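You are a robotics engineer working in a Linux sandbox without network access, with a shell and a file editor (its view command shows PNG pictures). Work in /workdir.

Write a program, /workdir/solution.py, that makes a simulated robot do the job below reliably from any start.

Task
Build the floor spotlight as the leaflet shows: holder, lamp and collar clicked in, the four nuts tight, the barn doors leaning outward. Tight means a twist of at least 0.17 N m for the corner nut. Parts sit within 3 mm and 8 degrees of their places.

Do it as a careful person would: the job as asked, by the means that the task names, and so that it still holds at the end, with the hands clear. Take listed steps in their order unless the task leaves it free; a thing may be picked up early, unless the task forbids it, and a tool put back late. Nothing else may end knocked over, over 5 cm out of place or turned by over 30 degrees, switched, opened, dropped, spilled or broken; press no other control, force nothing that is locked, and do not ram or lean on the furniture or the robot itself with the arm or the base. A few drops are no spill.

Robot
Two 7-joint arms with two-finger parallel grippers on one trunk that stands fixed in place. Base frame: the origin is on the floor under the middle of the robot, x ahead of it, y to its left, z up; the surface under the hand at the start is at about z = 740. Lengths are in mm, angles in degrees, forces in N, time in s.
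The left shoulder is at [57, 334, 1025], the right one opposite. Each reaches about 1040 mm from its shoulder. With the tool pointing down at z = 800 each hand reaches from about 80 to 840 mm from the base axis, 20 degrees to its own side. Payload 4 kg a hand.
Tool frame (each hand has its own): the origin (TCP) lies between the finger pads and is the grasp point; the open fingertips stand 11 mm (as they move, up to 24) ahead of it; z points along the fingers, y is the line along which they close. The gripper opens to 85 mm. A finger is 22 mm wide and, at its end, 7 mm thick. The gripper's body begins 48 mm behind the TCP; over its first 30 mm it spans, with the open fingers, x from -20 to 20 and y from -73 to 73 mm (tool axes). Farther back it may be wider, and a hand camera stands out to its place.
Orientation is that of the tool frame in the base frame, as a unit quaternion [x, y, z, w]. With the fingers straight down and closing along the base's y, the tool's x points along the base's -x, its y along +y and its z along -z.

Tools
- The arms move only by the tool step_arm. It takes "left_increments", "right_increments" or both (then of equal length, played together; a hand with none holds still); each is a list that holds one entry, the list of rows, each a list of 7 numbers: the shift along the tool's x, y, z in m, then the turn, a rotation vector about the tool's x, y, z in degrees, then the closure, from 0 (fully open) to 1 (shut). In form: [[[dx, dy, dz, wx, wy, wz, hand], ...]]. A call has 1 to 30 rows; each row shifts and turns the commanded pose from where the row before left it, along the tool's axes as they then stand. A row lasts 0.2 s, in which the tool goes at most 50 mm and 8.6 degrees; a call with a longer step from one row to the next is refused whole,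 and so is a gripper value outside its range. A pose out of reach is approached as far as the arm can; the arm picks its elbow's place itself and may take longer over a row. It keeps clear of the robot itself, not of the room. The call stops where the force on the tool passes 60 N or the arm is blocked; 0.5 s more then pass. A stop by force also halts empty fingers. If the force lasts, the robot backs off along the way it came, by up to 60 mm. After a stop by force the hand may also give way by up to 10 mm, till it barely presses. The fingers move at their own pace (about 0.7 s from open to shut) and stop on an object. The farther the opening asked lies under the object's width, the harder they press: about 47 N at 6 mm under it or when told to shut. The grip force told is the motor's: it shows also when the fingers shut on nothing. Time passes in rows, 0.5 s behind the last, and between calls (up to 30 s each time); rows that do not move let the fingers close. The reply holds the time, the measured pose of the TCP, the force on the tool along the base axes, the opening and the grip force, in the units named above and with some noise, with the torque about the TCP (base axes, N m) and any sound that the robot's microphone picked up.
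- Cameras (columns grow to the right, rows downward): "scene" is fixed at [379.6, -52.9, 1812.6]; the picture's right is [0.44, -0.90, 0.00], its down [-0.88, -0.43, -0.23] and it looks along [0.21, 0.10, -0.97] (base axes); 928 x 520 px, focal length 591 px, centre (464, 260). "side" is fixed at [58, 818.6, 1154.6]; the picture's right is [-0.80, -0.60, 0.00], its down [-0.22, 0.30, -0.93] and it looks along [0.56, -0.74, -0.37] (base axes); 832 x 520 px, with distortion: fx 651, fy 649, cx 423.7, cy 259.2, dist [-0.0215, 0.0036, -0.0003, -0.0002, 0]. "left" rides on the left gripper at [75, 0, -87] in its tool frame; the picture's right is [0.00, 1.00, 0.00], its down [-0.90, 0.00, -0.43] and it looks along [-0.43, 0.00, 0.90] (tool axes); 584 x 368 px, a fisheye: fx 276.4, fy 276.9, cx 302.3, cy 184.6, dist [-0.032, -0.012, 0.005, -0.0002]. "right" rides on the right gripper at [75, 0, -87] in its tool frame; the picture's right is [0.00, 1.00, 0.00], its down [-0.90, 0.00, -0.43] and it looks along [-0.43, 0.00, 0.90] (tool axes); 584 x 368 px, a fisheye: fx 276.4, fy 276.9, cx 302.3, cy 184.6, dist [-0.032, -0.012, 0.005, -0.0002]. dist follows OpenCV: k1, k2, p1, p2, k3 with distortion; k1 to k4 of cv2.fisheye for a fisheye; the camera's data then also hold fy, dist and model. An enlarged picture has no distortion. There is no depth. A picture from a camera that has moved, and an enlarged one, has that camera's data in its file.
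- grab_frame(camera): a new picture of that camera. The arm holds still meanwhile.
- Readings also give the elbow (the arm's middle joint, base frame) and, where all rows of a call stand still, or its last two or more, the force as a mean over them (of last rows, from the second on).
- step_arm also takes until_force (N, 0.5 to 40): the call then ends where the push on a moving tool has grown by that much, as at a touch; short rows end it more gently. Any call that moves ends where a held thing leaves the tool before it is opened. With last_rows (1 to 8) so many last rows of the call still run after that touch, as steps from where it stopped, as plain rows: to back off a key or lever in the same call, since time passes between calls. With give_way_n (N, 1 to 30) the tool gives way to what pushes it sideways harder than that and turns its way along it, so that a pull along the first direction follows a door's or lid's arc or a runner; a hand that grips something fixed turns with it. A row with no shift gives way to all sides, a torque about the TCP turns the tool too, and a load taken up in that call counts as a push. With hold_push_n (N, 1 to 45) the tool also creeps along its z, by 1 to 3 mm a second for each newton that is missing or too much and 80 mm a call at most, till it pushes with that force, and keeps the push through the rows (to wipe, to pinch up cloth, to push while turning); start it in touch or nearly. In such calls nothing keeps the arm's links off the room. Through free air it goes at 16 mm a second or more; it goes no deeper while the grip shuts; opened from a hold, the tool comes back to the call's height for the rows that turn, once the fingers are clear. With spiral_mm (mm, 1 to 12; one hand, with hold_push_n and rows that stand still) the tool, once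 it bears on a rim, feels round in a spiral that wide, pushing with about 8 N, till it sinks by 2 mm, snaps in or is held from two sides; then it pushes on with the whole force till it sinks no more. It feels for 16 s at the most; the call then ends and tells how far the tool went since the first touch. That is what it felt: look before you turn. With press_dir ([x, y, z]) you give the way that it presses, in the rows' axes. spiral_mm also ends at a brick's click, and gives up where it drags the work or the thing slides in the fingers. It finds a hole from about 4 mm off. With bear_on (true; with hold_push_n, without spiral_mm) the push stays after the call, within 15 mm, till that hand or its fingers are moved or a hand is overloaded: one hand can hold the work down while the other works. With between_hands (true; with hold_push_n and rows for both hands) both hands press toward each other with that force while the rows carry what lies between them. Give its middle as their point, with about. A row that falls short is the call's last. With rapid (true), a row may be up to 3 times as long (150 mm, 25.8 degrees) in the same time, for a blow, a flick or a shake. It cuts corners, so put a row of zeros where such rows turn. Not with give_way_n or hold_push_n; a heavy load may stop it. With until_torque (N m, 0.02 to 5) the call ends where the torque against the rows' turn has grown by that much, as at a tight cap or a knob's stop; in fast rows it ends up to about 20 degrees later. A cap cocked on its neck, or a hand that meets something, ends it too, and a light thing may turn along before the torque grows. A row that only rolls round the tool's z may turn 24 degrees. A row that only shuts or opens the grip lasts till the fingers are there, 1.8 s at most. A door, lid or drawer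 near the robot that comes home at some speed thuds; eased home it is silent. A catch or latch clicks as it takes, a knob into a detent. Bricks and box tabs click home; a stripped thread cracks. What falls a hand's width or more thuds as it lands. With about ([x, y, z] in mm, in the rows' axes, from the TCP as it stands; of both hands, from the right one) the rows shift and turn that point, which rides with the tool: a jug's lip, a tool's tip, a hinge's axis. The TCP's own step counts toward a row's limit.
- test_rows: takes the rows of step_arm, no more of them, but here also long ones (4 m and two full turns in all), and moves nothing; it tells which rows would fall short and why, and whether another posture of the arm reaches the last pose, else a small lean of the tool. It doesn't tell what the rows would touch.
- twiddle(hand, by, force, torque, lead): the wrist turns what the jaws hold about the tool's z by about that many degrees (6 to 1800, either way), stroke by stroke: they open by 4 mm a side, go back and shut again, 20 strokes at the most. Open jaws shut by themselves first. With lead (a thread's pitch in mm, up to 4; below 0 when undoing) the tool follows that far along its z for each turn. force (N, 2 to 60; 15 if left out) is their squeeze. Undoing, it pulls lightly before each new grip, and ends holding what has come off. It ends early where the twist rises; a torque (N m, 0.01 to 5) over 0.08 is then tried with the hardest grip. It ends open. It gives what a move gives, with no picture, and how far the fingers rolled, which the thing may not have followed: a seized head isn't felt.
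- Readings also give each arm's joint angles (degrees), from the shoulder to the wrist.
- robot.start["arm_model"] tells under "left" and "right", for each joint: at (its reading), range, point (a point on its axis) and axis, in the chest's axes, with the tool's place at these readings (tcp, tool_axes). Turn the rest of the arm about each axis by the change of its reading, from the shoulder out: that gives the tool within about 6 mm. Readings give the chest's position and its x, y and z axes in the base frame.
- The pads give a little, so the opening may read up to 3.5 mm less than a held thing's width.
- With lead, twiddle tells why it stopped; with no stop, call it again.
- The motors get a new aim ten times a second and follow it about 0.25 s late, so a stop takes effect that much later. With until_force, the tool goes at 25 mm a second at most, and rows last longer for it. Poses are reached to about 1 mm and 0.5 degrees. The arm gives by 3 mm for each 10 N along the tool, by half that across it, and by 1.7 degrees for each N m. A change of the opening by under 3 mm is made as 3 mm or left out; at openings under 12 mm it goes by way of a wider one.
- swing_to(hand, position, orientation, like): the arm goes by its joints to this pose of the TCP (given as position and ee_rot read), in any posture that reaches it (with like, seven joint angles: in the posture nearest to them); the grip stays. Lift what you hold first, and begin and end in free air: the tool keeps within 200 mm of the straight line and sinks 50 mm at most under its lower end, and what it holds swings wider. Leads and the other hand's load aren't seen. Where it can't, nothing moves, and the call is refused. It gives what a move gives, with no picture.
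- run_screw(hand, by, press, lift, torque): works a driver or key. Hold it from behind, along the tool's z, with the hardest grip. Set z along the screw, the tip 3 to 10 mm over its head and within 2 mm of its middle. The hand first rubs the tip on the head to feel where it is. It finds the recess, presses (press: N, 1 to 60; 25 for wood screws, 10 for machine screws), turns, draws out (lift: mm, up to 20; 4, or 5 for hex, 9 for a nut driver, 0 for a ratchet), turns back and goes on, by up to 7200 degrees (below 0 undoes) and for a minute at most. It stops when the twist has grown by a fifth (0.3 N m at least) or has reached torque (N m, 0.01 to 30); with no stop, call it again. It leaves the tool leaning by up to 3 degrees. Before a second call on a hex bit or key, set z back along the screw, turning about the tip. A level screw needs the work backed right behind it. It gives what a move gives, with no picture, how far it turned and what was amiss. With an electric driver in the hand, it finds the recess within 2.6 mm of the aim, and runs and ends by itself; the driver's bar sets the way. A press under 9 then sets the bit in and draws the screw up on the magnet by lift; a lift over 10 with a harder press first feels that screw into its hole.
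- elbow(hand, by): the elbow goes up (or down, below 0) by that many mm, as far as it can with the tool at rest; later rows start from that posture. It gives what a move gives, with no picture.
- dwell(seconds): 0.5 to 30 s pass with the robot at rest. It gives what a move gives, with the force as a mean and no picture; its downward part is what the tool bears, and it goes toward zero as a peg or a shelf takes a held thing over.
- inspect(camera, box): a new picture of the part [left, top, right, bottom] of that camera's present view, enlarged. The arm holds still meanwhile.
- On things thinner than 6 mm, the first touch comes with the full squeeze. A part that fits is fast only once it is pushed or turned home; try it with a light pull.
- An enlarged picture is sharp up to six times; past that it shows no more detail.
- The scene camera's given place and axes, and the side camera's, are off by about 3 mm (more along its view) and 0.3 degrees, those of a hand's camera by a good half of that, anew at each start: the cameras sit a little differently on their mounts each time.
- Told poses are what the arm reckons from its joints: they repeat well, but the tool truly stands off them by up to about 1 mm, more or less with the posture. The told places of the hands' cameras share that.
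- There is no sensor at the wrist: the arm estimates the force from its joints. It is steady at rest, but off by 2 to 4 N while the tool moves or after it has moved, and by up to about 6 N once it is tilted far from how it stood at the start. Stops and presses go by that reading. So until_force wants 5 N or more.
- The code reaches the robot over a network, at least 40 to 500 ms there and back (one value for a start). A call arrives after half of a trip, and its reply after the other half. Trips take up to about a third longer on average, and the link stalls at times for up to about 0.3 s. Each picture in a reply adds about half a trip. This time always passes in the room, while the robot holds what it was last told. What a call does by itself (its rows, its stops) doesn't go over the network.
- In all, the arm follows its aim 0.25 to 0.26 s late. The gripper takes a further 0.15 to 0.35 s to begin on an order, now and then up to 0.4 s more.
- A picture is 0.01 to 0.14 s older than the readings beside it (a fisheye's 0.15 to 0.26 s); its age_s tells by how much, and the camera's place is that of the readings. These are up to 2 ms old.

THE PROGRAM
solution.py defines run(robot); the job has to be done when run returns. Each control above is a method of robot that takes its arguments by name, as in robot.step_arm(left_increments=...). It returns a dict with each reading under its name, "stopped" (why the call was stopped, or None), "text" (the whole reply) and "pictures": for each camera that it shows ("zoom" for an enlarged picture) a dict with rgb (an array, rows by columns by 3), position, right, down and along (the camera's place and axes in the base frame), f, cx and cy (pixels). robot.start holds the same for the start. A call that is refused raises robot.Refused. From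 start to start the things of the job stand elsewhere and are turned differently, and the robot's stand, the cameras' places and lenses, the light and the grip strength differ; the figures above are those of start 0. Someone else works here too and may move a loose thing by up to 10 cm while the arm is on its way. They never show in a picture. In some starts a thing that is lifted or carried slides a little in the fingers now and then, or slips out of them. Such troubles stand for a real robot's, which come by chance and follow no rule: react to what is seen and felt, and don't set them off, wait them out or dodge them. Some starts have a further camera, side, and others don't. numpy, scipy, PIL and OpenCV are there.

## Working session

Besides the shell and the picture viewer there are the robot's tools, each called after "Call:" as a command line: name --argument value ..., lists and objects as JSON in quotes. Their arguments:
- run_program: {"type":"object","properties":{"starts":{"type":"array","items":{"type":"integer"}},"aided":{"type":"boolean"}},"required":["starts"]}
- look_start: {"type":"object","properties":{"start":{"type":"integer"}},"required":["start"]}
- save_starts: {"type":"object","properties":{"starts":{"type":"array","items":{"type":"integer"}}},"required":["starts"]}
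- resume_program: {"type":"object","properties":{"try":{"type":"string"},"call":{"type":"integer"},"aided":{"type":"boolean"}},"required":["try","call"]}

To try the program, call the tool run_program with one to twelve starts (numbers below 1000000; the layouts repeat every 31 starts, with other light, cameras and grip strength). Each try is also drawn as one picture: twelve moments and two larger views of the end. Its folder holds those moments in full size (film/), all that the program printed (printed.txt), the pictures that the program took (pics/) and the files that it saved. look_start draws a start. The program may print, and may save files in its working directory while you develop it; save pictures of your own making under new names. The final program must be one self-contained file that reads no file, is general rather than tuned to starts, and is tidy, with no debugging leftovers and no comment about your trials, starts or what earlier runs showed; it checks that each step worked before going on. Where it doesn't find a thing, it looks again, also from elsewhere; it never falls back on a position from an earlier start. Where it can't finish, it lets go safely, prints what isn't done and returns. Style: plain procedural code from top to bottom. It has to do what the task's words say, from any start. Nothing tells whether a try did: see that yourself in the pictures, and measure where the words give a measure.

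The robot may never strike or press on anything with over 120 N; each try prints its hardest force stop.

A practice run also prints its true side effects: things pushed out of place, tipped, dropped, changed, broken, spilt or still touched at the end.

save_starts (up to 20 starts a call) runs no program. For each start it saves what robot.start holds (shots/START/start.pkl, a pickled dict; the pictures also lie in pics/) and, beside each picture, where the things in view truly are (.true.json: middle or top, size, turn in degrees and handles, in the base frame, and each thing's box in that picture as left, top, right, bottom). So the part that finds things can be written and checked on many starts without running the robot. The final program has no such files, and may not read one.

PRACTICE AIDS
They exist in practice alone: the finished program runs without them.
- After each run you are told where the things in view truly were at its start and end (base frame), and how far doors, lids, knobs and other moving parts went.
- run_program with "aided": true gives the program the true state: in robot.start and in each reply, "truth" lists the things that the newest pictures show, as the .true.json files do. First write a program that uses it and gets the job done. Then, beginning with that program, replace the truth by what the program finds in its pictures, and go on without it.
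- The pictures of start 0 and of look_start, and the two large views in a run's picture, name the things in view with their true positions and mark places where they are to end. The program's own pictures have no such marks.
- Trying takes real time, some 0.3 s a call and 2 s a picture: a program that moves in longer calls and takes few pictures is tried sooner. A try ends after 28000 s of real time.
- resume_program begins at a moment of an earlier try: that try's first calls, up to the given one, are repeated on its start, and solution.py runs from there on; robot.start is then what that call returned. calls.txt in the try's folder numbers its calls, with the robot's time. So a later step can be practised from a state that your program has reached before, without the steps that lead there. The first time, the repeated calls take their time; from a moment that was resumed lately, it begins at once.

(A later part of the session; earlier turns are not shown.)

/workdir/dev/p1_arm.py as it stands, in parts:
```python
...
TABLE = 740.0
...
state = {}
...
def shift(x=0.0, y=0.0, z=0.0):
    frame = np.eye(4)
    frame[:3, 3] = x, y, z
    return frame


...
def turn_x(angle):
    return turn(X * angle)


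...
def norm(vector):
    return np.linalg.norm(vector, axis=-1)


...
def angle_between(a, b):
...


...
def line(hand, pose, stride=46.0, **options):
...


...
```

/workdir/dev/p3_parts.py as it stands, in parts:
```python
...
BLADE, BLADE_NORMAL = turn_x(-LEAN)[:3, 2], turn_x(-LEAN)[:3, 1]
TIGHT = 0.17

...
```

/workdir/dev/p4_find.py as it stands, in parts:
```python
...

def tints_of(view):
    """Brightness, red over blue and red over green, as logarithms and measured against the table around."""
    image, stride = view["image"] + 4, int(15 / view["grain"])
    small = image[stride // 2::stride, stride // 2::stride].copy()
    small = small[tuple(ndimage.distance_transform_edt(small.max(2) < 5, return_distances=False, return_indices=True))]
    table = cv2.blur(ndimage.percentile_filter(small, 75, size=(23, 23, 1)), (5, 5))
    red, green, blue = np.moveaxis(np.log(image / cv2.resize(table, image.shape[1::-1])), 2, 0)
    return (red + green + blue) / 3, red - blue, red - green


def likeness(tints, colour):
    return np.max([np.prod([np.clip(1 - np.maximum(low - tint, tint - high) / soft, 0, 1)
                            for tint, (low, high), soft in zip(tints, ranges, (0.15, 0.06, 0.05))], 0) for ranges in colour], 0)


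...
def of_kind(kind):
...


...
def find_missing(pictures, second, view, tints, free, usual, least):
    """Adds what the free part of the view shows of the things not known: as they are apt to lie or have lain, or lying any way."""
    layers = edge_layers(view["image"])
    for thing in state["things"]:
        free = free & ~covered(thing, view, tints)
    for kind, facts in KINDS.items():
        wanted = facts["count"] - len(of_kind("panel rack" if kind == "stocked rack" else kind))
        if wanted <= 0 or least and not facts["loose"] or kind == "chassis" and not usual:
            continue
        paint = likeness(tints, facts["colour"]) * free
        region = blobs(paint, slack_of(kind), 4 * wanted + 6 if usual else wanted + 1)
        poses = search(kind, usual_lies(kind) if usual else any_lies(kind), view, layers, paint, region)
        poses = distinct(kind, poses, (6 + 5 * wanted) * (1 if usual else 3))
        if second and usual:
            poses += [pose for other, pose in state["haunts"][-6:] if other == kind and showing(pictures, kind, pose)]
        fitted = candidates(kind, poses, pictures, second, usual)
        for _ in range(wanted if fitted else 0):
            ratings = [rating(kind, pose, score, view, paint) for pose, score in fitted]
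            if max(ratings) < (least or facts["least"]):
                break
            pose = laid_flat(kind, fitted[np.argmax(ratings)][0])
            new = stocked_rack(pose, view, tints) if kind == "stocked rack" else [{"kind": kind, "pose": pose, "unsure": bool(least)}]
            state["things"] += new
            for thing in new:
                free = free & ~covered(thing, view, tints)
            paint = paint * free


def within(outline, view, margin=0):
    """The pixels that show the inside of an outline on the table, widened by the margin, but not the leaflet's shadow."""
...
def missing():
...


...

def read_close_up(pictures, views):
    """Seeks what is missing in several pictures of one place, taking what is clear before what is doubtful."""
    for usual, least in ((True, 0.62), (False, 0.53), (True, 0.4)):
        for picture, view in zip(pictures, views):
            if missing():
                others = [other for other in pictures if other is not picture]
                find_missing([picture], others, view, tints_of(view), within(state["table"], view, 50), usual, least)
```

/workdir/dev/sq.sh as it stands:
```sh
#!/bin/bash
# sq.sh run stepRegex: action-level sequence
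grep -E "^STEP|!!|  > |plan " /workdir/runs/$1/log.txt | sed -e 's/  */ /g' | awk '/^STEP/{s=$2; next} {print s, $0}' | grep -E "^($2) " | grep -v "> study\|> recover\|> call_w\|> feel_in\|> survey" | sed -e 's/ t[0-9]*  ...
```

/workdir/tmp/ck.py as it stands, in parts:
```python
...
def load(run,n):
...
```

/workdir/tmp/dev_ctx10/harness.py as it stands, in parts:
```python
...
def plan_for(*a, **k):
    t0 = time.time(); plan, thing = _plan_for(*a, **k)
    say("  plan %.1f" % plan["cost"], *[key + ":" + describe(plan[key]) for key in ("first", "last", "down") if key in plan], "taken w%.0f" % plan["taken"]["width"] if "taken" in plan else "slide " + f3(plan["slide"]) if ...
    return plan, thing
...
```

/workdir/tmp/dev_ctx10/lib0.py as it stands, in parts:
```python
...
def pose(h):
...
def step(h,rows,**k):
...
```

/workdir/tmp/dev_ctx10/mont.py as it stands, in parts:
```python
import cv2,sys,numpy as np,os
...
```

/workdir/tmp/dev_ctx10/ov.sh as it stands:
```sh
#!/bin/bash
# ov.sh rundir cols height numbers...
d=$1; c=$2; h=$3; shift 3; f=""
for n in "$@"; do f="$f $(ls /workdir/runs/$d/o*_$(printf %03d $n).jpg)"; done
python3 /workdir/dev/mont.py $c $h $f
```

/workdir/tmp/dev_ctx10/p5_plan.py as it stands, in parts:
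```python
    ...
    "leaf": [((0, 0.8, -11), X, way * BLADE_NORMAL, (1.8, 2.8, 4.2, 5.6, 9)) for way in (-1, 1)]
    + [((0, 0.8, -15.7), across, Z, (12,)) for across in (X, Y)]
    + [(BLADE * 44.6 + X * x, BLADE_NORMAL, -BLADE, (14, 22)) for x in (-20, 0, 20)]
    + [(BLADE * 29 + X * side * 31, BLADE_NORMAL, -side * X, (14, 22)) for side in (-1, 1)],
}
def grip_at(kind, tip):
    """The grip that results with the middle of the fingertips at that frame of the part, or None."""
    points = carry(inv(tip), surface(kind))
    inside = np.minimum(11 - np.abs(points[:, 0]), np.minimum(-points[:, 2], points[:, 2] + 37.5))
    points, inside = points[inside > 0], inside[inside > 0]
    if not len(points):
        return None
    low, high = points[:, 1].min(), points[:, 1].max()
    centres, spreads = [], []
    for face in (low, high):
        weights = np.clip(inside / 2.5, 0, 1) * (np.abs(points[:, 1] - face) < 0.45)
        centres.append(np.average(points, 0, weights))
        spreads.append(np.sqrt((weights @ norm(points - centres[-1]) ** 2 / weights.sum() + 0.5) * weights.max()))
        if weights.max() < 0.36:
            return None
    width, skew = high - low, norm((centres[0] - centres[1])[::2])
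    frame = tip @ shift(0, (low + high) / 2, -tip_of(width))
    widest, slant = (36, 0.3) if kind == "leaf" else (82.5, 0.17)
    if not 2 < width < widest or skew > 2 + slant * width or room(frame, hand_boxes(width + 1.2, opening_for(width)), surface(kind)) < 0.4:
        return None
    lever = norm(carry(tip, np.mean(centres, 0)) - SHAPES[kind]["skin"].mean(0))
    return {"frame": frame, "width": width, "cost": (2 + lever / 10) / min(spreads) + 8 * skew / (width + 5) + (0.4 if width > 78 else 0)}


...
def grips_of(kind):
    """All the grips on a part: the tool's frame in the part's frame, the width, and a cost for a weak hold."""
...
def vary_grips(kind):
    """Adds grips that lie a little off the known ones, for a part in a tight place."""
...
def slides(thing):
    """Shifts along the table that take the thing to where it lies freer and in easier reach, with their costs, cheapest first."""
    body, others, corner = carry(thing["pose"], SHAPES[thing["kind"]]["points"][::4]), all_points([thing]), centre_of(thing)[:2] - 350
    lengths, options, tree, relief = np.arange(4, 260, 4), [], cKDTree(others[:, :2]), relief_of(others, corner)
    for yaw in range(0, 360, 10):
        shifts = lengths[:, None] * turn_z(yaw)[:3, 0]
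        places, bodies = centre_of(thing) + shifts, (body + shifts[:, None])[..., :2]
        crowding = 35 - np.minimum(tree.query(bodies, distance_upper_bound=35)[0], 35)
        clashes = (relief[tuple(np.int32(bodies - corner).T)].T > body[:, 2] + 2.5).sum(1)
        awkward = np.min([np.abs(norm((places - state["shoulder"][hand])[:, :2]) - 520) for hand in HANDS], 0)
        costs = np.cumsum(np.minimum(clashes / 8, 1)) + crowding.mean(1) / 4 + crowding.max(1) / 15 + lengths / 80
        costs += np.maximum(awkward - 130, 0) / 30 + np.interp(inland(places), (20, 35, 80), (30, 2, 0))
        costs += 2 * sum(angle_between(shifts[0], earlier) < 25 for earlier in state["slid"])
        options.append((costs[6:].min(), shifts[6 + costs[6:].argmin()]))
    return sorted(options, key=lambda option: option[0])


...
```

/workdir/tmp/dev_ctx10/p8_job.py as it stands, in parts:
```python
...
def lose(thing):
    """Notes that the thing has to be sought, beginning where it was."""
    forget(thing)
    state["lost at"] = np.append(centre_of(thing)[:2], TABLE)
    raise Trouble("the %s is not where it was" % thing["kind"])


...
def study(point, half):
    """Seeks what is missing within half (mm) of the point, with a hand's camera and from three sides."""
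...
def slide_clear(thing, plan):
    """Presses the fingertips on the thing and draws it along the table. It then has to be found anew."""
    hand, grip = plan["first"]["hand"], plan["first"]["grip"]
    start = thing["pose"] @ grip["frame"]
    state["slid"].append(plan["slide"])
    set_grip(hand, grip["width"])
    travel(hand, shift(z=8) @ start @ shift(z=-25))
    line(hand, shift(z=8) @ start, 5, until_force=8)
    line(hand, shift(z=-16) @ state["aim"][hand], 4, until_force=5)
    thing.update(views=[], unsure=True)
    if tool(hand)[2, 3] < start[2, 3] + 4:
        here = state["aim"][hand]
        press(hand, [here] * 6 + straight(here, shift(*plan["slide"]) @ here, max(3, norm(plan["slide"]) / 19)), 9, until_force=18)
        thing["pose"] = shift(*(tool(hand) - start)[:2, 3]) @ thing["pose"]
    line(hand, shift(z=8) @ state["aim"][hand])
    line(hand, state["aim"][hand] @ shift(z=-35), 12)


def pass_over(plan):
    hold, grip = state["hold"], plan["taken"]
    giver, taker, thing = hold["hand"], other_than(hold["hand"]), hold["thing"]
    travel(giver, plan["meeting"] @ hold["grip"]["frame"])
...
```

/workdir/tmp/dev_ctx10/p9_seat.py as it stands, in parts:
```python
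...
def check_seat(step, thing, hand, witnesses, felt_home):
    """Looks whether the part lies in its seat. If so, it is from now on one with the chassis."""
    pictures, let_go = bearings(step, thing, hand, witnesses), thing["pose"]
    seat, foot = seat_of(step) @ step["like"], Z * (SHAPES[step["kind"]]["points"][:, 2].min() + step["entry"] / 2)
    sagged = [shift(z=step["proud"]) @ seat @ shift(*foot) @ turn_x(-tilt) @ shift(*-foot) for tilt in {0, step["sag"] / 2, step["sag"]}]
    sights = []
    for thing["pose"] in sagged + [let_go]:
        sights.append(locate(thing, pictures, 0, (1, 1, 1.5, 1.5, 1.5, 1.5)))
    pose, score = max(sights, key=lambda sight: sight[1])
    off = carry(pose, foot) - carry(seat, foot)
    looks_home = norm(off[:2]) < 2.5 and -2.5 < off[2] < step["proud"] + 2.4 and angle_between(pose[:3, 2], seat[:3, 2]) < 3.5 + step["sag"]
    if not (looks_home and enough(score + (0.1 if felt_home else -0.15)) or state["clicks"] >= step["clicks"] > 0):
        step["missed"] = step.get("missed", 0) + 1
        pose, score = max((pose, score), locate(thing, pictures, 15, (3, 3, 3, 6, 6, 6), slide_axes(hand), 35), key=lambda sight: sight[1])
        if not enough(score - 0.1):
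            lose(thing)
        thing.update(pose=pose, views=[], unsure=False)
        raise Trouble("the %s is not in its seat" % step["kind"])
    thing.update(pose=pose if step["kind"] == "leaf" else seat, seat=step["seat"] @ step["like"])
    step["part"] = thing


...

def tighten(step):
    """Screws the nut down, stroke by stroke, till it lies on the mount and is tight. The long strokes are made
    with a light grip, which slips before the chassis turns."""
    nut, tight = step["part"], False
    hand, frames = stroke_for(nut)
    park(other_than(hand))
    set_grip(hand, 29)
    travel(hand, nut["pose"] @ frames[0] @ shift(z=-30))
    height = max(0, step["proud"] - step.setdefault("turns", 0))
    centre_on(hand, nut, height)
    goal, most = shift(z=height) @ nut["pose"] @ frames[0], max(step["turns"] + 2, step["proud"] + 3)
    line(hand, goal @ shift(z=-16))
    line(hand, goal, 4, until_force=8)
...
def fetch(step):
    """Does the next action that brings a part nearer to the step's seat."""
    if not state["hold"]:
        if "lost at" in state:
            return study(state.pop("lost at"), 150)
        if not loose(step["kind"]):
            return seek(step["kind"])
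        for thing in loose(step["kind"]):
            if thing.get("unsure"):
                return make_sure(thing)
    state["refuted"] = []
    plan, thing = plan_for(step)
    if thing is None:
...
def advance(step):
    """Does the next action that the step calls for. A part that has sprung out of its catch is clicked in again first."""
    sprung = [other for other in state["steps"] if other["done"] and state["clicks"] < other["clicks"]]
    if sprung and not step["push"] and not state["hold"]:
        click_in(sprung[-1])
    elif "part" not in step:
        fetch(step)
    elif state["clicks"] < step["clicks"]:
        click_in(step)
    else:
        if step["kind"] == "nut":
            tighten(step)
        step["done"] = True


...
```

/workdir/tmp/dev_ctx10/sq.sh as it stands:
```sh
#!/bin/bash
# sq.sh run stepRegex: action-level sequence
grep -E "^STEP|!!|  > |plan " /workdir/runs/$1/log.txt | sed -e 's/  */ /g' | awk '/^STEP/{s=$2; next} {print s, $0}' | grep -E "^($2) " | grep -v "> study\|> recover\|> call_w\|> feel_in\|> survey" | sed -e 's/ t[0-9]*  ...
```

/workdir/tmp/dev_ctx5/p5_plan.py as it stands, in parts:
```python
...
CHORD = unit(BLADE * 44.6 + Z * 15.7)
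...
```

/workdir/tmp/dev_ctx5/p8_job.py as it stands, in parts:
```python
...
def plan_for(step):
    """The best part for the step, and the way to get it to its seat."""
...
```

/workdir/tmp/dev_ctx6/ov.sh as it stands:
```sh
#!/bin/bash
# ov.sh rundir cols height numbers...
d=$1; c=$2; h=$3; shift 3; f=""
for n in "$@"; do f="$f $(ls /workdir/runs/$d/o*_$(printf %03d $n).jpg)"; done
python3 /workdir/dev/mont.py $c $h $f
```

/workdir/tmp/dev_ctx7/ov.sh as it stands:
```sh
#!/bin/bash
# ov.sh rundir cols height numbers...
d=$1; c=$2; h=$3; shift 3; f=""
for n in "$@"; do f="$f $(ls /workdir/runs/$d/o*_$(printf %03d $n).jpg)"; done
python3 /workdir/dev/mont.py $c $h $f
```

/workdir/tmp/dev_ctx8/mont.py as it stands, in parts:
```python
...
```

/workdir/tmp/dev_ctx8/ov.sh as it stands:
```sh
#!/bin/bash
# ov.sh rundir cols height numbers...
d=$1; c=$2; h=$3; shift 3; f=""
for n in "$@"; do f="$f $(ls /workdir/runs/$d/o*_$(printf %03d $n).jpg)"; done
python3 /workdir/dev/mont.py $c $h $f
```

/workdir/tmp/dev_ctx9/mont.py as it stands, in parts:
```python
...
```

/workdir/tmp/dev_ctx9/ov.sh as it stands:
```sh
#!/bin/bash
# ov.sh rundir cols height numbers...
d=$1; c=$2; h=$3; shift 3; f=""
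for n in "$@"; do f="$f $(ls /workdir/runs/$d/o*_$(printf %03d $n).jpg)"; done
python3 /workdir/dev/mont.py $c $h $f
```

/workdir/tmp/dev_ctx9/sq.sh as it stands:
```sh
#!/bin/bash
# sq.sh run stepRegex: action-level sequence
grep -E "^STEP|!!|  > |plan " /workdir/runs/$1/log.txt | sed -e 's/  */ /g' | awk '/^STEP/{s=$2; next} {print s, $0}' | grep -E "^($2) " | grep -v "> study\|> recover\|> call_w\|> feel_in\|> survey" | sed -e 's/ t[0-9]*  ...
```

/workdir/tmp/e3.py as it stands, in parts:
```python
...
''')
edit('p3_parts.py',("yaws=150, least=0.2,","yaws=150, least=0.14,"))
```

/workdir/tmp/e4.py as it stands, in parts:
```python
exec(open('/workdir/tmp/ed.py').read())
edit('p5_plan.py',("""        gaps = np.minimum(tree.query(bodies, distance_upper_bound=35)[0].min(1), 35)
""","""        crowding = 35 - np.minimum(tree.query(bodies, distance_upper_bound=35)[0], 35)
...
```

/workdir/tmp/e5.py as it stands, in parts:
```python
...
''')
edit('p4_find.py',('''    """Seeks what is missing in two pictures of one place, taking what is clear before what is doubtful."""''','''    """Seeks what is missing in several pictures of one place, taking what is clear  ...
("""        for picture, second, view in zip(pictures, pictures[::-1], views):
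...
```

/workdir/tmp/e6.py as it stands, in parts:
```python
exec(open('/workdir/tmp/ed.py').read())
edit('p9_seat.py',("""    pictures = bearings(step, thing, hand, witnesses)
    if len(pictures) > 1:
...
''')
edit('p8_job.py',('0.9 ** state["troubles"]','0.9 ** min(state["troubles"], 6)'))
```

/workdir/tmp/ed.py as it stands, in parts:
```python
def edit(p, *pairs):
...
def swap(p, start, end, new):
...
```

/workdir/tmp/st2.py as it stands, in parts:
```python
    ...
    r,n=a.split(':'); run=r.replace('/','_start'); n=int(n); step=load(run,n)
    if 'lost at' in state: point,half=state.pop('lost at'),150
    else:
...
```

```bash
cd /workdir && dev/ov.sh 037_start192 4 420 242 243 244 245; cp tmp/m.png tmp/m1.png;  export OMP_NUM_THREADS=1 OPENBLAS_NUM_THREADS=1; K=3 python3 tmp/st2.py 037/208:1542 037/208:1687
```

```text
037/208:1542 ['leaf']
    True 0.62 leaf 0.60/0.68@666,199,750 t68 0.57/0.65@666,199,750 t69 0.57/0.65@666,199,750 t69
    True 0.62 leaf 0.66/0.68@666,199,750 t68 0.63/0.65@666,199,750 t69 0.63/0.65@666,199,750 t69
  -> [('leaf', array([666.2, 199.2, 750.4]), 68)] 1s
037/208:1687 ['leaf']
    True 0.62 leaf 0.19/0.54@633,197,743 t72 0.06/0.17@636,202,748 t68 0.06/0.17@647,190,743 t72
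    True 0.62 leaf 0.06/0.20@637,207,749 t67 0.05/0.18@646,190,743 t72 0.04/0.18@649,198,742 t70
    True 0.62 leaf 0.10/0.54@633,197,743 t72 0.04/0.17@649,194,743 t70 0.04/0.18@647,191,743 t72
    False 0.53 leaf 0.14/0.28@669,217,781 t121 0.09/0.20@665,216,772 t67 0.09/0.17@666,204,784 t109
    False 0.53 leaf 0.11/0.20@662,164,789 t110 0.11/0.23@638,171,774 t65 0.11/0.23@650,225,768 t64
    False 0.53 leaf 0.15/0.23@621,99,768 t46 0.14/0.24@628,107,792 t117 0.12/0.19@624,99,769 t46
    True 0.4 leaf 0.19/0.54@633,197,743 t72 0.06/0.17@636,202,748 t68 0.06/0.17@647,190,743 t72
    True 0.4 leaf 0.06/0.20@637,207,749 t67 0.05/0.18@646,190,743 t72 0.04/0.18@649,198,742 t70
    True 0.4 leaf 0.10/0.54@633,197,743 t72 0.04/0.17@649,194,743 t70 0.04/0.18@647,191,743 t72
  -> [] 10s
```

View /workdir/tmp/m1.png

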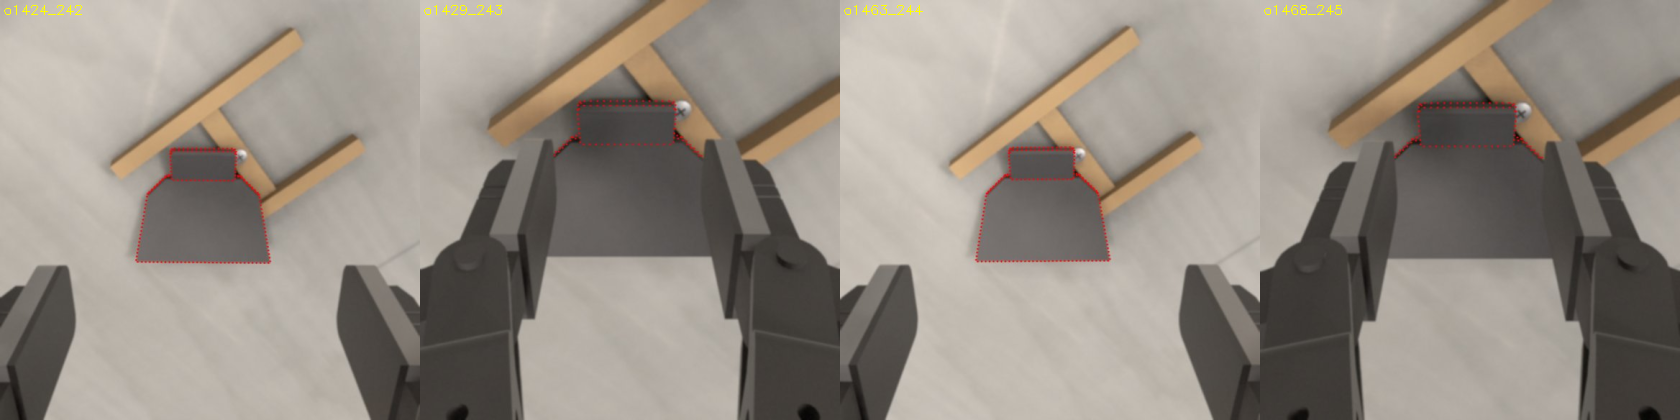

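View /workdir/tmp/m.png

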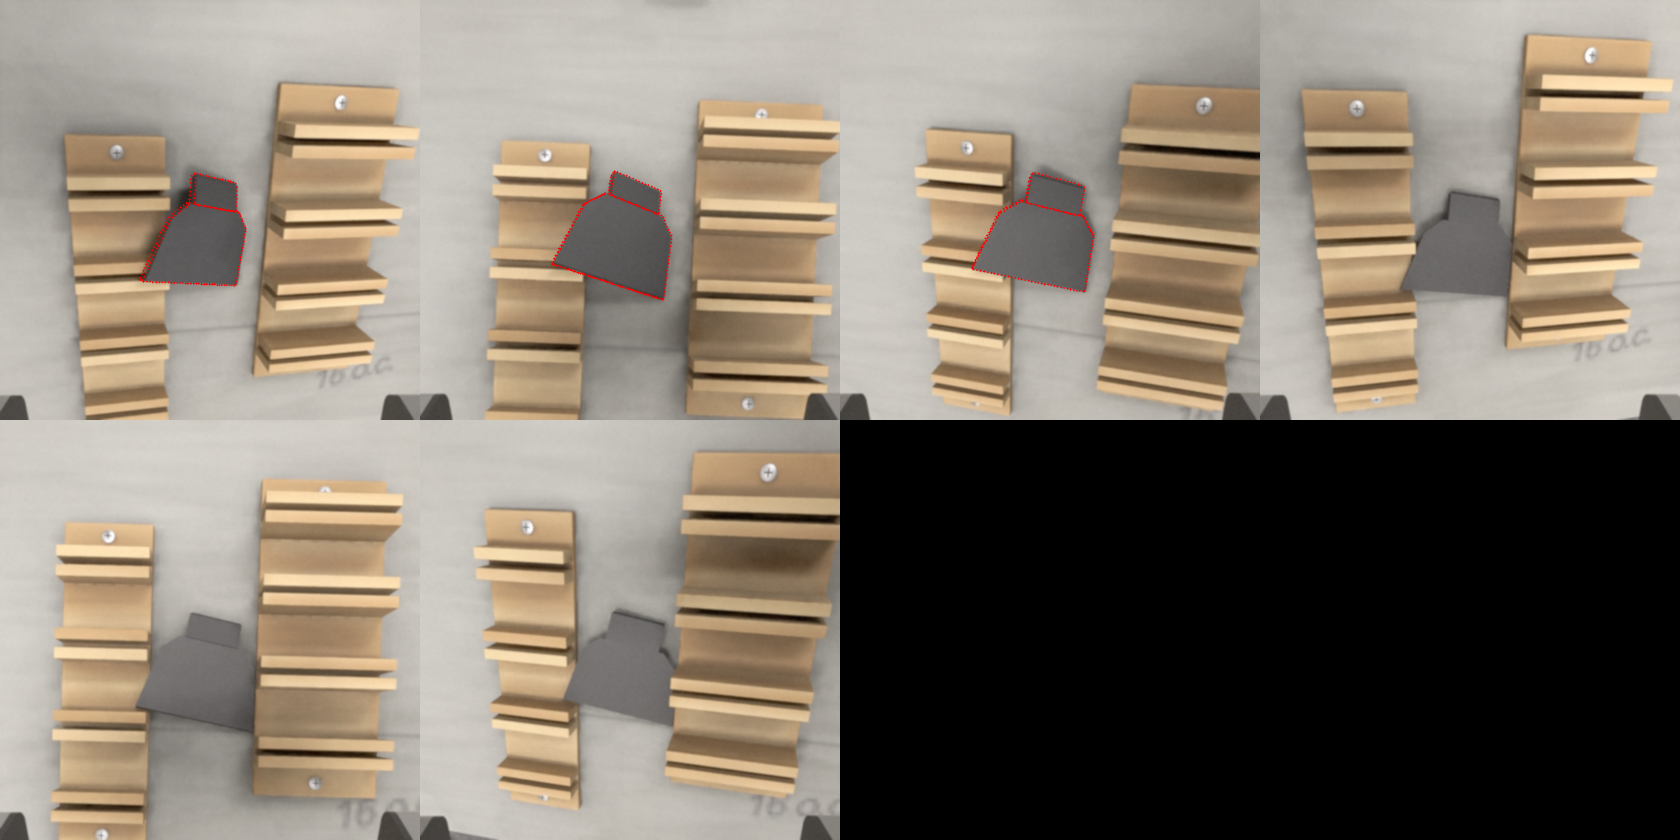

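```bash
cd /workdir && grep -B9 "could not be gripped" runs/037_start189/log.txt runs/037_start200/log.txt -h | grep -E "plan|until_force|shut|locate" | cut -c1-150; echo; grep -h -B12 "not in its seat" runs/037_start189/log.txt runs/037_start208/log.txt | grep -v "put_home" | cut -c1-150
```

```text
  plan -1.3 first:left lean0 w22 gap25 gc0.6 last:left lean0 w22 gap7 gc0.6  1.0s
   locate nut 0.84 at [680.1 274.8 746.9] moved [0.0 0.1 -0.1] [-0.0 0.0 -0.0] o0712_145.jpg 0.0s
   #714 t1092 step_arm {'until_force': 8} [681.2 274.9 771.0] F [-1.8 -0.1 -0.1] w 30.7 stopped in row 6 (left hand): the force on the tool changed by
  plan -1.3 first:left lean0 w22 gap25 gc0.6 last:left lean0 w22 gap7 gc0.6  0.6s
   locate nut 0.85 at [679.8 274.8 746.8] moved [-0.2 -0.2 -0.2] [-0.0 0.0 -0.0] o0853_161.jpg 0.0s
   #855 t1326 step_arm {'until_force': 8} [681.0 274.6 771.1] F [-1.9 -1.8 -1.3] w 30.4 stopped in row 6 (left hand): the force on the tool changed by
  plan -0.9 first:left lean17 w22 gap20 gc0.6 last:left lean17 w22 gap6 gc0.6  0.7s
   locate nut 0.84 at [679.9 274.2 746.8] moved [0.1 0.2 -0.2] [0.0 -0.0 -0.0] o0882_163.jpg 0.0s
   #884 t1360 step_arm {'until_force': 8} [681.6 276.8 770.8] F [-1.3 1.0 4.1] w 30.7 
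  plan -0.8 first:left lean17 w22 gap25 gc0.7 last:left lean17 w22 gap7 gc0.7  0.8s
   locate nut 0.91 at [679.8 274.7 746.8] moved [0.2 -0.2 -0.2] [-0.1 0.0 -0.0] o0910_165.jpg 0.0s
   #912 t1393 step_arm {'until_force': 8} [680.1 268.4 773.4] F [-3.0 -0.4 -0.9] w 30.1 stopped in row 6 (left hand): the force on the tool changed by
  plan 7.4 first:right lean17 w30 gap2 gc1.4 taken w3 0.3s
   locate leaf 0.71 at [407.8 341.0 747.6] moved [0.3 -0.2 -0.3] [-0.0 0.0 0.0] o1425_256.jpg 0.0s
   #1427 t2303 step_arm {'until_force': 8} [417.6 324.0 774.2] F [-3.8 -1.5 4.2] w 38.0 

   locate collar 0.87 at [520.1 361.9 873.6] moved [0.2 -0.5 -0.7] [0.0 -0.0 -0.1] o1643_281.jpg 0.1s
   locate collar 0.70 at [521.2 361.1 874.2] moved [1.1 -0.8 0.6] [0.0 0.0 -0.0] o1645_282.jpg 0.1s
   locate leaf 0.75 at [548.9 327.5 902.1] moved [1.0 -0.7 2.5] [3.6 3.8 0.0] o1645_283.jpg 0.1s
        truth off [0.1 -0.5 -1.1] tilt 7 mine 5 yaw -140.0 mine -140
   locate leaf 0.75 at [548.9 327.5 902.1] moved [0.2 0.2 3.1] [1.0 1.6 0.0] o1645_284.jpg 0.1s
        truth off [0.1 -0.5 -1.1] tilt 7 mine 5 yaw -140.0 mine -140
   locate leaf 0.62 at [549.3 327.0 901.8] moved [-0.2 0.7 3.5] [1.4 0.9 0.0] o1645_285.jpg 0.1s
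        truth off [-0.3 0.0 -0.8] tilt 7 mine 9 yaw -140.0 mine -140
   locate leaf 0.58 at [549.6 328.4 904.1] moved [1.5 -0.0 2.1] [1.5 1.7 0.4] o1645_286.jpg 0.1s
        truth off [-0.6 -1.4 -3.1] tilt 7 mine 2 yaw -140.0 mine -140
   locate leaf 0.75 at [549.0 327.5 902.2] moved [0.9 -1.0 0.2] [3.2 4.4 -0.0] o1645_287.jpg 0.6s
        truth off [-0.0 -0.5 -1.2] tilt 7 mine 5 yaw -140.0 mine -140
  !! check_seat the leaf is not in its seat
--
   locate collar 0.71 at [522.6 362.3 874.6] moved [1.6 -1.3 -0.8] [-0.0 0.0 -0.0] o1691_295.jpg 0.1s
   locate collar 0.61 at [521.1 360.6 873.6] moved [-1.4 -1.7 -0.9] [-0.0 -0.0 0.1] o1693_296.jpg 0.1s
   locate leaf 0.67 at [552.1 330.8 899.4] moved [1.8 2.3 -1.2] [3.8 3.6 -0.1] o1693_297.jpg 0.0s
        truth off [-3.1 -3.8 1.6] tilt 7 mine 5 yaw -140.0 mine -141
   locate leaf 0.68 at [552.1 330.8 899.4] moved [0.9 3.3 -0.6] [1.1 1.4 -0.1] o1693_298.jpg 0.0s
        truth off [-3.1 -3.8 1.6] tilt 7 mine 5 yaw -140.0 mine -141
   locate leaf 0.55 at [551.7 328.7 900.5] moved [-0.2 2.1 1.2] [1.2 0.3 -0.5] o1693_299.jpg 0.0s
        truth off [-2.7 -1.7 0.5] tilt 7 mine 8 yaw -140.0 mine -141
   locate leaf 0.28 at [550.0 330.2 902.0] moved [1.5 0.1 -1.0] [-1.0 -2.0 3.7] o1693_300.jpg 0.0s
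        truth off [-1.0 -3.2 -1.0] tilt 7 mine 2 yaw -140.0 mine -137
   locate leaf 0.52 at [551.7 342.1 892.9] moved [3.2 12.0 -10.1] [0.4 2.5 2.4] o1693_301.jpg 0.3s
        truth off [-2.7 -15.1 8.1] tilt 7 mine 3 yaw -140.0 mine -138
  !! check_seat the leaf is not in its seat
--
   locate collar 0.90 at [661.1 -74.2 872.6] moved [-0.1 0.7 -0.3] [0.0 0.0 0.2] o1475_257.jpg 0.1s
   locate collar 0.68 at [660.5 -73.7 873.7] moved [-0.7 0.5 1.1] [0.0 0.0 0.0] o1477_258.jpg 0.1s
   locate leaf 0.65 at [617.3 -66.1 901.3] moved [-1.4 -1.9 2.4] [-0.9 -5.1 -0.3] o1477_259.jpg 0.0s
        truth off [1.7 2.1 -0.3] tilt 7 mine 5 yaw 77.0 mine 77
   locate leaf 0.65 at [617.3 -66.1 901.3] moved [-0.1 -2.1 3.0] [-0.1 -1.7 -0.4] o1477_260.jpg 0.0s
        truth off [1.7 2.1 -0.3] tilt 7 mine 5 yaw 77.0 mine 77
   locate leaf 0.61 at [617.2 -64.5 900.5] moved [0.9 -0.9 2.9] [-0.4 -1.3 -0.2] o1477_261.jpg 0.0s
        truth off [1.8 0.5 0.5] tilt 7 mine 8 yaw 77.0 mine 77
   locate leaf 0.44 at [618.0 -65.7 902.1] moved [-0.8 -1.0 0.7] [0.1 -2.0 -0.4] o1477_262.jpg 0.0s
        truth off [1.0 1.7 -1.1] tilt 7 mine 2 yaw 77.0 mine 77
   locate leaf 0.58 at [617.5 -69.6 902.4] moved [-1.3 -5.0 1.0] [-1.7 -3.6 0.7] o1477_263.jpg 0.4s
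        truth off [1.5 5.6 -1.4] tilt 7 mine 4 yaw 77.0 mine 78
  !! check_seat the leaf is not in its seat
```

```bash
cd /workdir && dev/ov.sh 037_start189 3 400 144 145 ; cat tmp/r3.py tmp/r4.py | head -60; export OMP_NUM_THREADS=1; cat > tmp/k1.py <<'E'
import glob,pickle,sys,collections
for d in sorted(glob.glob('/workdir/runs/03[67]_*')):
    fs=sorted(glob.glob(d+'/ck*.pkl')); out=[]
    for f in (fs[0],fs[-1]):
        s=pickle.load(open(f,'rb')); c=collections.Counter(t['kind'] for t in s['things'])
        out.append([k for k,n in dict(rest=1,block=1,leaf=4,nut=4,lamp=1,leaflet=1,**{'leaf rack':1,'panel rack':1},holder=1,ring=1,lens=1,collar=1,mount=1,filter=1,reflector=1).items() if c[k]<n])
    print(d[-3:],*out,end='; ')
E
python3 tmp/k1.py
```

```text
import sys; runs=sys.argv[1:]; __name__='x'
exec(open('/workdir/tmp/r2.py').read()); exec(open('/workdir/tmp/tr.py').read())
for run in runs:
    try: ps=tiles(run); assert len(ps)==9
    except Exception: continue
    t0=time.time(); state.clear(); state.update(things=[],refuted=[],haunts=[]); read_table(ps,plan_view(ps,(-50,-750),(1100,1150),1.5))
    n=int(run.split('start')[1]); pickle.dump(state['things'],open('/workdir/tmp/sur_%s.pkl'%run,'wb'))
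    print(run[:3],n,'L%d'%(n%31),'missing',[k for k,f in KINDS.items() if k!='stocked rack' and len(of_kind(k))<f['count']],'%.0fs'%(time.time()-t0),flush=True)
exec(open('/workdir/tmp/ck.py').read()); exec(open('/workdir/tmp/tr.py').read())
N={'spotlight chassis':'chassis','spill ring':'ring','lens mount':'mount','stepped lens':'lens','amber filter':'filter','barn door leaf':'leaf','lamp holder':'holder','lamp capsule':'lamp'}
fs=sorted(glob.glob('/workdir/tmp/sur_*.pkl'),key=lambda f:int(f.split('start')[1][:-4])%31); racks={}
for f in fs:
    n=int(f.split('start')[1][:-4]); things=pickle.load(open(f,'rb')); bad=[]
    for t in truth(n%31):
        k=N.get(t['name'],t['name']); d=min([norm((centre_of(x)-t['centre'])[:2]) for x in things if x['kind']==k],default=999)
        if d>14: bad.append('%s %d'%(k,d))
    for k in ('leaf rack','leaflet','block','collar','nut'):
        c=np.array([centre_of(x)[:2] for x in things if x['kind']==k]); ref=racks.setdefault((n%31,k),c)
        if len(c)<KINDS[k]['count']: bad.append('no '+k)
        elif len(ref) and max(norm(ref-x).min() for x in c)>20: bad.append('differs '+k)
    if bad: print(f[17:20],n,'L%d'%(n%31),bad)
print(len(fs))
128 [] []; 130 ['rest'] ['rest']; 133 ['rest'] ['rest']; 135 ['rest'] ['rest']; 136 ['rest'] ['rest']; 139 ['rest'] ['rest']; 149 ['rest'] ['lens']; 150 ['rest'] ['rest']; 152 ['rest'] ['rest']; 153 ['rest', 'block'] ['rest', 'block']; 154 [] []; 171 ['leaf', 'ring'] []; 186 ['rest'] ['rest']; 187 ['rest'] ['rest']; 189 ['rest'] ['rest']; 191 [] []; 192 ['rest'] ['rest']; 193 ['rest'] ['rest']; 199 [] []; 200 ['rest'] ['rest']; 203 ['rest', 'leaf'] []; 204 ['rest'] ['rest']; 208 ['rest'] ['leaf']; 209 ['rest'] ['rest']; 
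```

View /workdir/tmp/m.png

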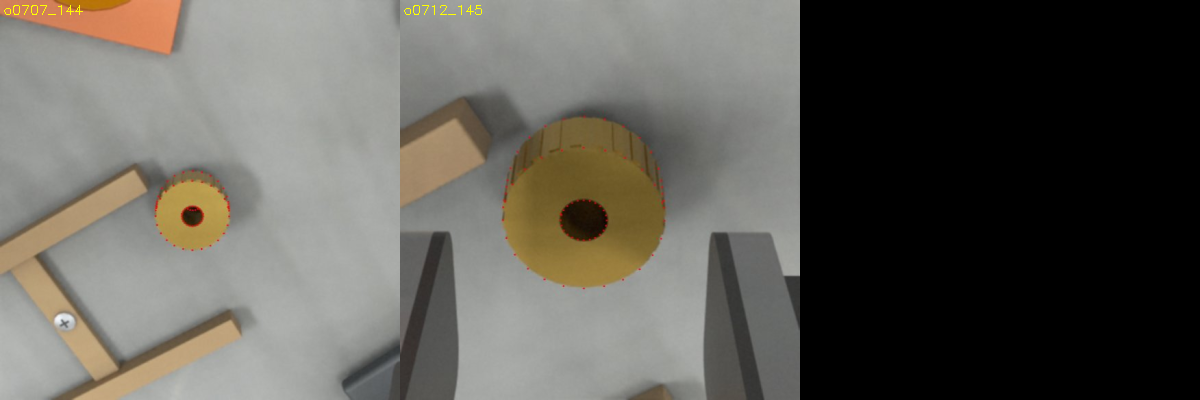

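```bash
cd /workdir && export OMP_NUM_THREADS=1 OPENBLAS_NUM_THREADS=1; python3 - <<'E'
exec(open('/workdir/tmp/ed.py').read())
swap('p4_find.py','def tints_of(','def likeness(','''def tints_of(view, close=False):
    """Brightness, red over blue and red over green, as logarithms and measured against the table around.
    A close view may show much wood, which is then not taken for the table."""
    image, stride = view["image"] + 4, int(15 / view["grain"])
    small = image[stride // 2::stride, stride // 2::stride].copy()
    other, blue, redness = small.max(2) < 5, small[..., 2], np.log(small[..., 0] / small[..., 2])
    if close:
        other |= redness > np.median(redness[blue >= np.percentile(blue, 80)]) + 0.2
    small = small[tuple(ndimage.distance_transform_edt(other, return_distances=False, return_indices=True))]
    table = cv2.blur(ndimage.percentile_filter(small, 75, size=(23, 23, 1)), (5, 5))
    red, green, blue = np.moveaxis(np.log(image / cv2.resize(table, image.shape[1::-1])), 2, 0)
    return (red + green + blue) / 3, red - blue, red - green


''')
swap('p4_find.py','def read_close_up(',None,'''def read_close_up(pictures, views):
    """Seeks what is missing in several pictures of one place, taking what is clear before what is doubtful."""
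    for usual, least in ((True, 0.62), (False, 0.53), (True, 0.4)):
        for picture, view in zip(pictures, views):
            if missing() or usual:
                others = [other for other in pictures if other is not picture]
                find_missing([picture], others, view, tints_of(view, True), within(state["table"], view, 50), usual, least)
''')
edit('p4_find.py',('''        if wanted <= 0 or least and not facts["loose"] or kind == "chassis" and not usual:
            continue
''','''        sought = facts["loose"] or not least or second and usual and kind in ("rest", "block", "leaf rack")
        if wanted <= 0 or not sought or kind == "chassis" and not usual:
            continue
'''))
edit('p9_seat.py',('''            tighten(step)
        step["done"] = True
''','''            tighten(step)
        step["done"] = True
        if step["kind"] == "mount" and not of_kind("rest"):
            state["look at"] = next(np.append(pose[:2, 3], TABLE) for kind, pose in state["haunts"] if kind == "mount")
'''),
('''        if "lost at" in state:
            return study(state.pop("lost at"), 150)''','''        if "look at" in state:
            return study(state.pop("look at"), 150)'''),
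('''is clicked in again first."""''','''is clicked in again first.
    What the mount hid on the table is looked at once it is gone."""'''),
('''    looks_home = norm(off[:2]) < 2.5 and -2.5 < off[2] < step["proud"] + 2.4 and angle_between''','''    slack = 3.7 if felt_home else 2.4
    looks_home = norm(off[:2]) < 1.25 * slack and -slack < off[2] < step["proud"] + slack and angle_between'''))
edit('p8_job.py',('state["lost at"]','state["look at"]'))
E
sed -i "s/if 'lost at' in state: point,half=state.pop('lost at'),150/if 'lost at' in state or 'look at' in state: point,half=state.pop('lost at' if 'lost at' in state else 'look at'),150/" tmp/st2.py
K=2 python3 tmp/st2.py 037/208:1687 037/192:1434 037/192:1874 037/189:858 036/136:480
```

```text
037/208:1687 ['leaf']
    True 0.62 leaf 0.53/0.54@633,197,743 t72 0.53/0.54@633,197,743 t72
    True 0.62 rest 0.02/0.17@552,274,743 t179 0.02/0.17@551,275,743 t0
    True 0.62 leaf 0.54/0.54@633,197,743 t72 0.52/0.53@633,196,742 t73
    True 0.62 leaf 0.53/0.54@633,197,743 t72 0.53/0.54@633,197,743 t72
    True 0.62 rest 0.02/0.14@552,281,743 t0 0.00/0.14@553,281,743 t179
    False 0.53 leaf 0.53/0.54@633,197,743 t72 0.53/0.54@633,197,743 t72
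    False 0.53 leaf 0.54/0.54@633,197,743 t72 0.54/0.54@633,197,743 t72
    True 0.4 rest 0.02/0.17@552,274,743 t179 0.02/0.17@551,275,743 t0
    True 0.4 rest 0.02/0.14@552,281,743 t0 0.00/0.14@553,281,743 t179
  -> [('leaf', array([633.9, 197. , 743.9]), 73)] 7s
037/192:1434 ['leaf']
    True 0.62 leaf 0.73/0.75@671,-96,748 t104 0.73/0.75@671,-96,748 t104
    True 0.62 rest 0.65/0.77@700,-87,743 t0 0.65/0.77@700,-87,743 t0
  -> [('leaf', array([671.6, -96.7, 748.1]), 104), ('rest', array([700.1, -87.6, 744. ]), 0)] 2s
037/192:1874 ['leaf']
    True 0.62 leaf 0.82/0.82@629,-84,743 t114 0.82/0.82@629,-84,743 t114
    True 0.62 rest 0.73/0.77@700,-87,743 t0 0.73/0.77@700,-87,743 t0
  -> [('leaf', array([629. , -84.4, 744.4]), 114), ('rest', array([700.1, -87.5, 744. ]), 0)] 2s
037/189:858 ['nut']
    True 0.62 rest 0.72/0.77@722,316,743 t0 0.72/0.77@722,316,743 t0
    True 0.62 nut 0.69/0.74@679,274,746 t0 0.69/0.74@679,274,746 t0
  -> [('rest', array([723. , 316.3, 744. ]), 0), ('nut', array([679.7, 274.3, 747. ]), 0)] 1s
036/136:480 ['mount']
    True 0.62 mount 0.74/0.76@642,-87,754 t0 0.74/0.76@642,-87,754 t0
  -> [('mount', array([642.2, -87.3, 754.5]), 0)] 1s
```

```bash
cd /workdir && export OMP_NUM_THREADS=1 OPENBLAS_NUM_THREADS=1; python3 - <<'E'
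exec(open('/workdir/tmp/ed.py').read())
edit('p3_parts.py',('TIGHT = 0.17','CHORD, CHORD_NORMAL = turn_x(-17.2)[:3, 2], turn_x(-17.2)[:3, 1]\nTIGHT = 0.17'))
edit('p5_plan.py',('''    + [((0, 0.8, -15.7), across, Z, (12,)) for across in (X, Y)]
''','''    + [((0, 0.8, -15.7), across, Z, (12,)) for across in (X, Y)]
    + [((x, 9.5, 12.5), CHORD, way * CHORD_NORMAL, (2.2, 4.5, 8)) for x in (-12, 0, 12) for way in (-1, 1)]
'''),
('''        if weights.max() < 0.36:
            return None
''','''        if weights.max() < (0.98 if kind == "leaf" and high - low > 36 else 0.36):
            return None
'''),
('''    widest, slant = (36, 0.3) if kind == "leaf" else (82.5, 0.17)
    if not 2 < width < widest or''','''    slant = 0.3 if kind == "leaf" and width < 36 else 0.17
    if not 2 < width < 82.5 or'''),
('''    return {"frame": frame, "width": width, "cost": (2 + lever / 10) / min(spreads) + 8 * skew / (width + 5) + (0.4 if width > 78 else 0)}''',
'''    wide = 0.4 if width > 78 else 3 if kind == "leaf" and width > 36 else 0
    return {"frame": frame, "width": width, "cost": (2 + lever / 10) / min(spreads) + 8 * skew / (width + 5) + wide}'''),
('''        options.append((costs[6:].min(), shifts[6 + costs[6:].argmin()]))''','''        costs[:6] = np.inf
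        costs += np.maximum(20 * len(state["slid"]) - lengths, 0) / 25
        options.append((costs.min(), shifts[costs.argmin()]))'''),
('''with their costs, cheapest first."""
    body, others''','''with their costs, cheapest first.
    After shifts that were in vain, longer ones in other directions are preferred."""
    body, others'''))
edit('p8_job.py',('''    line(hand, state["aim"][hand] @ shift(z=-35), 12)


def pass_over''','''    line(hand, state["aim"][hand] @ shift(z=-35), 12)
    if len(state["slid"]) % 3 == 2:
        vary_grips(thing["kind"])


def pass_over'''))
E
cat > tmp/g9.py <<'E'
exec(open('/workdir/tmp/ck.py').read())
def describe(way):
    t = way["pose"] @ way["grip"]["frame"] if "pose" in way else np.eye(4)
    return "%s L%.0f w%.0f g%.0f gc%.1f" % (way["hand"][0], angle_between(t[:3, 2], -Z), way["grip"]["width"], way.get("gap", 0), way["grip"].get("cost", 0))
for a in sys.argv[1:]:
    r,n=a.split(':'); step=load(r.replace('/','_start'),int(n)); t0=time.time(); plan,thing=plan_for(step)
    print(a,"%.1f" % plan["cost"], *[key + ":" + describe(plan[key]) for key in ("first", "last", "down") if key in plan], "taken w%.0f" % plan["taken"]["width"] if "taken" in plan else plan.get('slide',''), "%.1fs" % (time.time() - t0))
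g=grips_of('leaf'); print(len(g),sum(x['width']>36 for x in g),sorted({round(x['width']) for x in g}))
E
python3 tmp/g9.py 037/208:1533 037/208:1560 037/208:1586 037/208:1622 037/208:1653 037/208:1679; dev/sq.sh 037_start209 "19" 1500
```

```text
037/208:1533 24.4 first:l L0 w12 g0 gc0.0 [26.3 -9.6  0. ] 4.9s
037/208:1560 24.5 first:l L0 w12 g0 gc0.0 [-26.3   9.6   0. ] 3.5s
037/208:1586 13.9 first:l L31 w59 g1 gc3.6 taken w3 2.2s
037/208:1622 28.8 first:l L0 w12 g0 gc0.0 [26.3  9.6  0. ] 3.6s
037/208:1653 inf  0.6s
037/208:1679 10.0 first:r L12 w59 g4 gc3.5 taken w3 1.9s
864 294 [3, 4, 9, 11, 30, 31, 32, 59]
plan 29.9 l L0 w12 g0 gc0.0 slide [-26.3 -9.6 0.0];refine #1472;plan 26.9 l L0 w12 g0 gc0.0 slide [-26.3 -9.6 0.0];slide_clear #1474;make_sure #1482;plan 29.8 l L0 w12 g0 gc0.0 slide [-26.3 9.6 0.0];refine #1511;plan 27.5 l L0 w12 g0 gc0.0 slide [-26.3 9.6 0.0];slide_clear #1513;make_sure #1521;plan 30.5 l L0 w12 g0 gc0.0 slide [28.0 0.0 0.0];refine #1547;plan 28.0 l L0 w12 g0 gc0.0 slide [28.0 0.0 0.0];slide_clear #1549;make_sure #1557;plan 31.6 l L0 w12 g0 gc0.0 slide [-4.9 -27.6 0.0];refine #1582;plan inf;make_sure #1585;plan 32.0 l L0 w12 g0 gc0.0 slide [-18.0 -21.4 0.0];refine #1610;plan 28.3 l L0 w12 g0 gc0.0 slide [-4.9 -27.6 0.0];refine #1615;plan 28.4 l L0 w12 g0 gc0.0 slide [-4.9 -27.6 0.0];slide_clear #1617;make_sure #1625;plan 32.0 l L0 w12 g0 gc0.0 slide [-18.0 -21.4 0.0];refine #1652;plan 29.0 l L0 w12 g0 gc0.0 slide [-26.3 9.6 0.0];refine #1657;plan 29.0 l L0 w12 g0 gc0.0 slide [-18.0 -21.4 0.0];slide_clear #1659;make_sure #1667;plan 31.8 l L0 w12 g0 gc0.0 slide [-26.3 -9.6 0.0];refine #1692;plan 28.8 l L0 w12 g0 gc0.0 slide [-26.3 -9.6 0.0];slide_clear #1694;make_sure #1702;plan 32.3 l L0 w12 g0 gc0.0 slide [-27.6 4.9 0.0];refine #1728;plan 29.8 l L0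 w12 g0 gc0.0 slide [28.0 0.0 0.0];slide_clear #1730;make_sure #1738;plan 33.3 l L0 w12 g0 gc0.0 slide [-27.6 4.9 0.0];refine #1765;plan 30.3 l L0 w12 g0 gc0.0 slide [-27.6 4.9 0.0];refine #1771;plan 30.8 l L0 w12 g0 gc0.0 slide [-27.6 4.9 0.0];slide_clear #1773;make_sure #1782;plan 32.8 l L0 w12 g0 gc0.0 slide [-3
```

```bash
cd /workdir && export OMP_NUM_THREADS=1 OPENBLAS_NUM_THREADS=1; dev/sq.sh 037_start209 "19" 9000 | tail -c 700; python3 - <<'E'
import glob,re
for run,calls in (('208',(1533,1560,1622)),('209',(1474,1513,1549,1585,1694))):
    for c in calls: print(*glob.glob('/workdir/runs/037_start%s/o%04d_*'%(run,c)),end=' ',file=open('/workdir/tmp/fs.txt','a'))
E
python3 dev/mont.py 4 420 $(cat tmp/fs.txt); rm tmp/fs.txt; python3 tmp/g9.py 037/209:1474 037/209:1513 037/209:1549 037/209:1617 037/209:1694
```

```text
0.0 0.0];refine #1963;plan 29.9 l L0 w12 g0 gc0.0 slide [28.0 0.0 0.0];slide_clear #1965;make_sure #1973;plan 34.7 l L0 w12 g0 gc0.0 slide [-35.5 6.3 0.0];refine #1999;plan 31.7 l L0 w12 g0 gc0.0 slide [-35.5 6.3 0.0];slide_clear #2001;make_sure #2009;plan 32.1 l L0 w12 g0 gc0.0 slide [-4.9 -27.6 0.0];refine #2025;plan 29.8 l L0 w12 g0 gc0.0 slide [-19.4 -110.3 0.0];slide_clear #2027;make_sure #2035;plan 8.4 r L0 w30 g20 gc1.2 taken w3;refine #2056;plan 5.4 r L0 w30 g20 gc1.2 taken w3;pick_up #2058;plan 5.2 r L180 w30 g0 gc1.2 taken w3;pass_over #2069;plan 0.0 last:l L25 w3 g14 gc0.9;put_home #2089;!! the leaf will not go in;plan 0.0 last:l L28 w3 g16 gc0.9;put_home #2141;check_seat #2164;

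037/209:1474 26.9 first:l L0 w12 g0 gc0.0 [-26.3  -9.6   0. ] 2.2s
037/209:1513 27.5 first:l L0 w12 g0 gc0.0 [-26.3   9.6   0. ] 0.7s
037/209:1549 28.5 first:l L0 w12 g0 gc0.0 [28.  0.  0.] 0.7s
037/209:1617 29.7 first:l L0 w12 g0 gc0.0 [ -4.9 -27.6   0. ] 0.9s
037/209:1694 31.7 first:l L0 w12 g0 gc0.0 [-26.3  -9.6   0. ] 0.7s
864 294 [3, 4, 9, 11, 30, 31, 32, 59]
```

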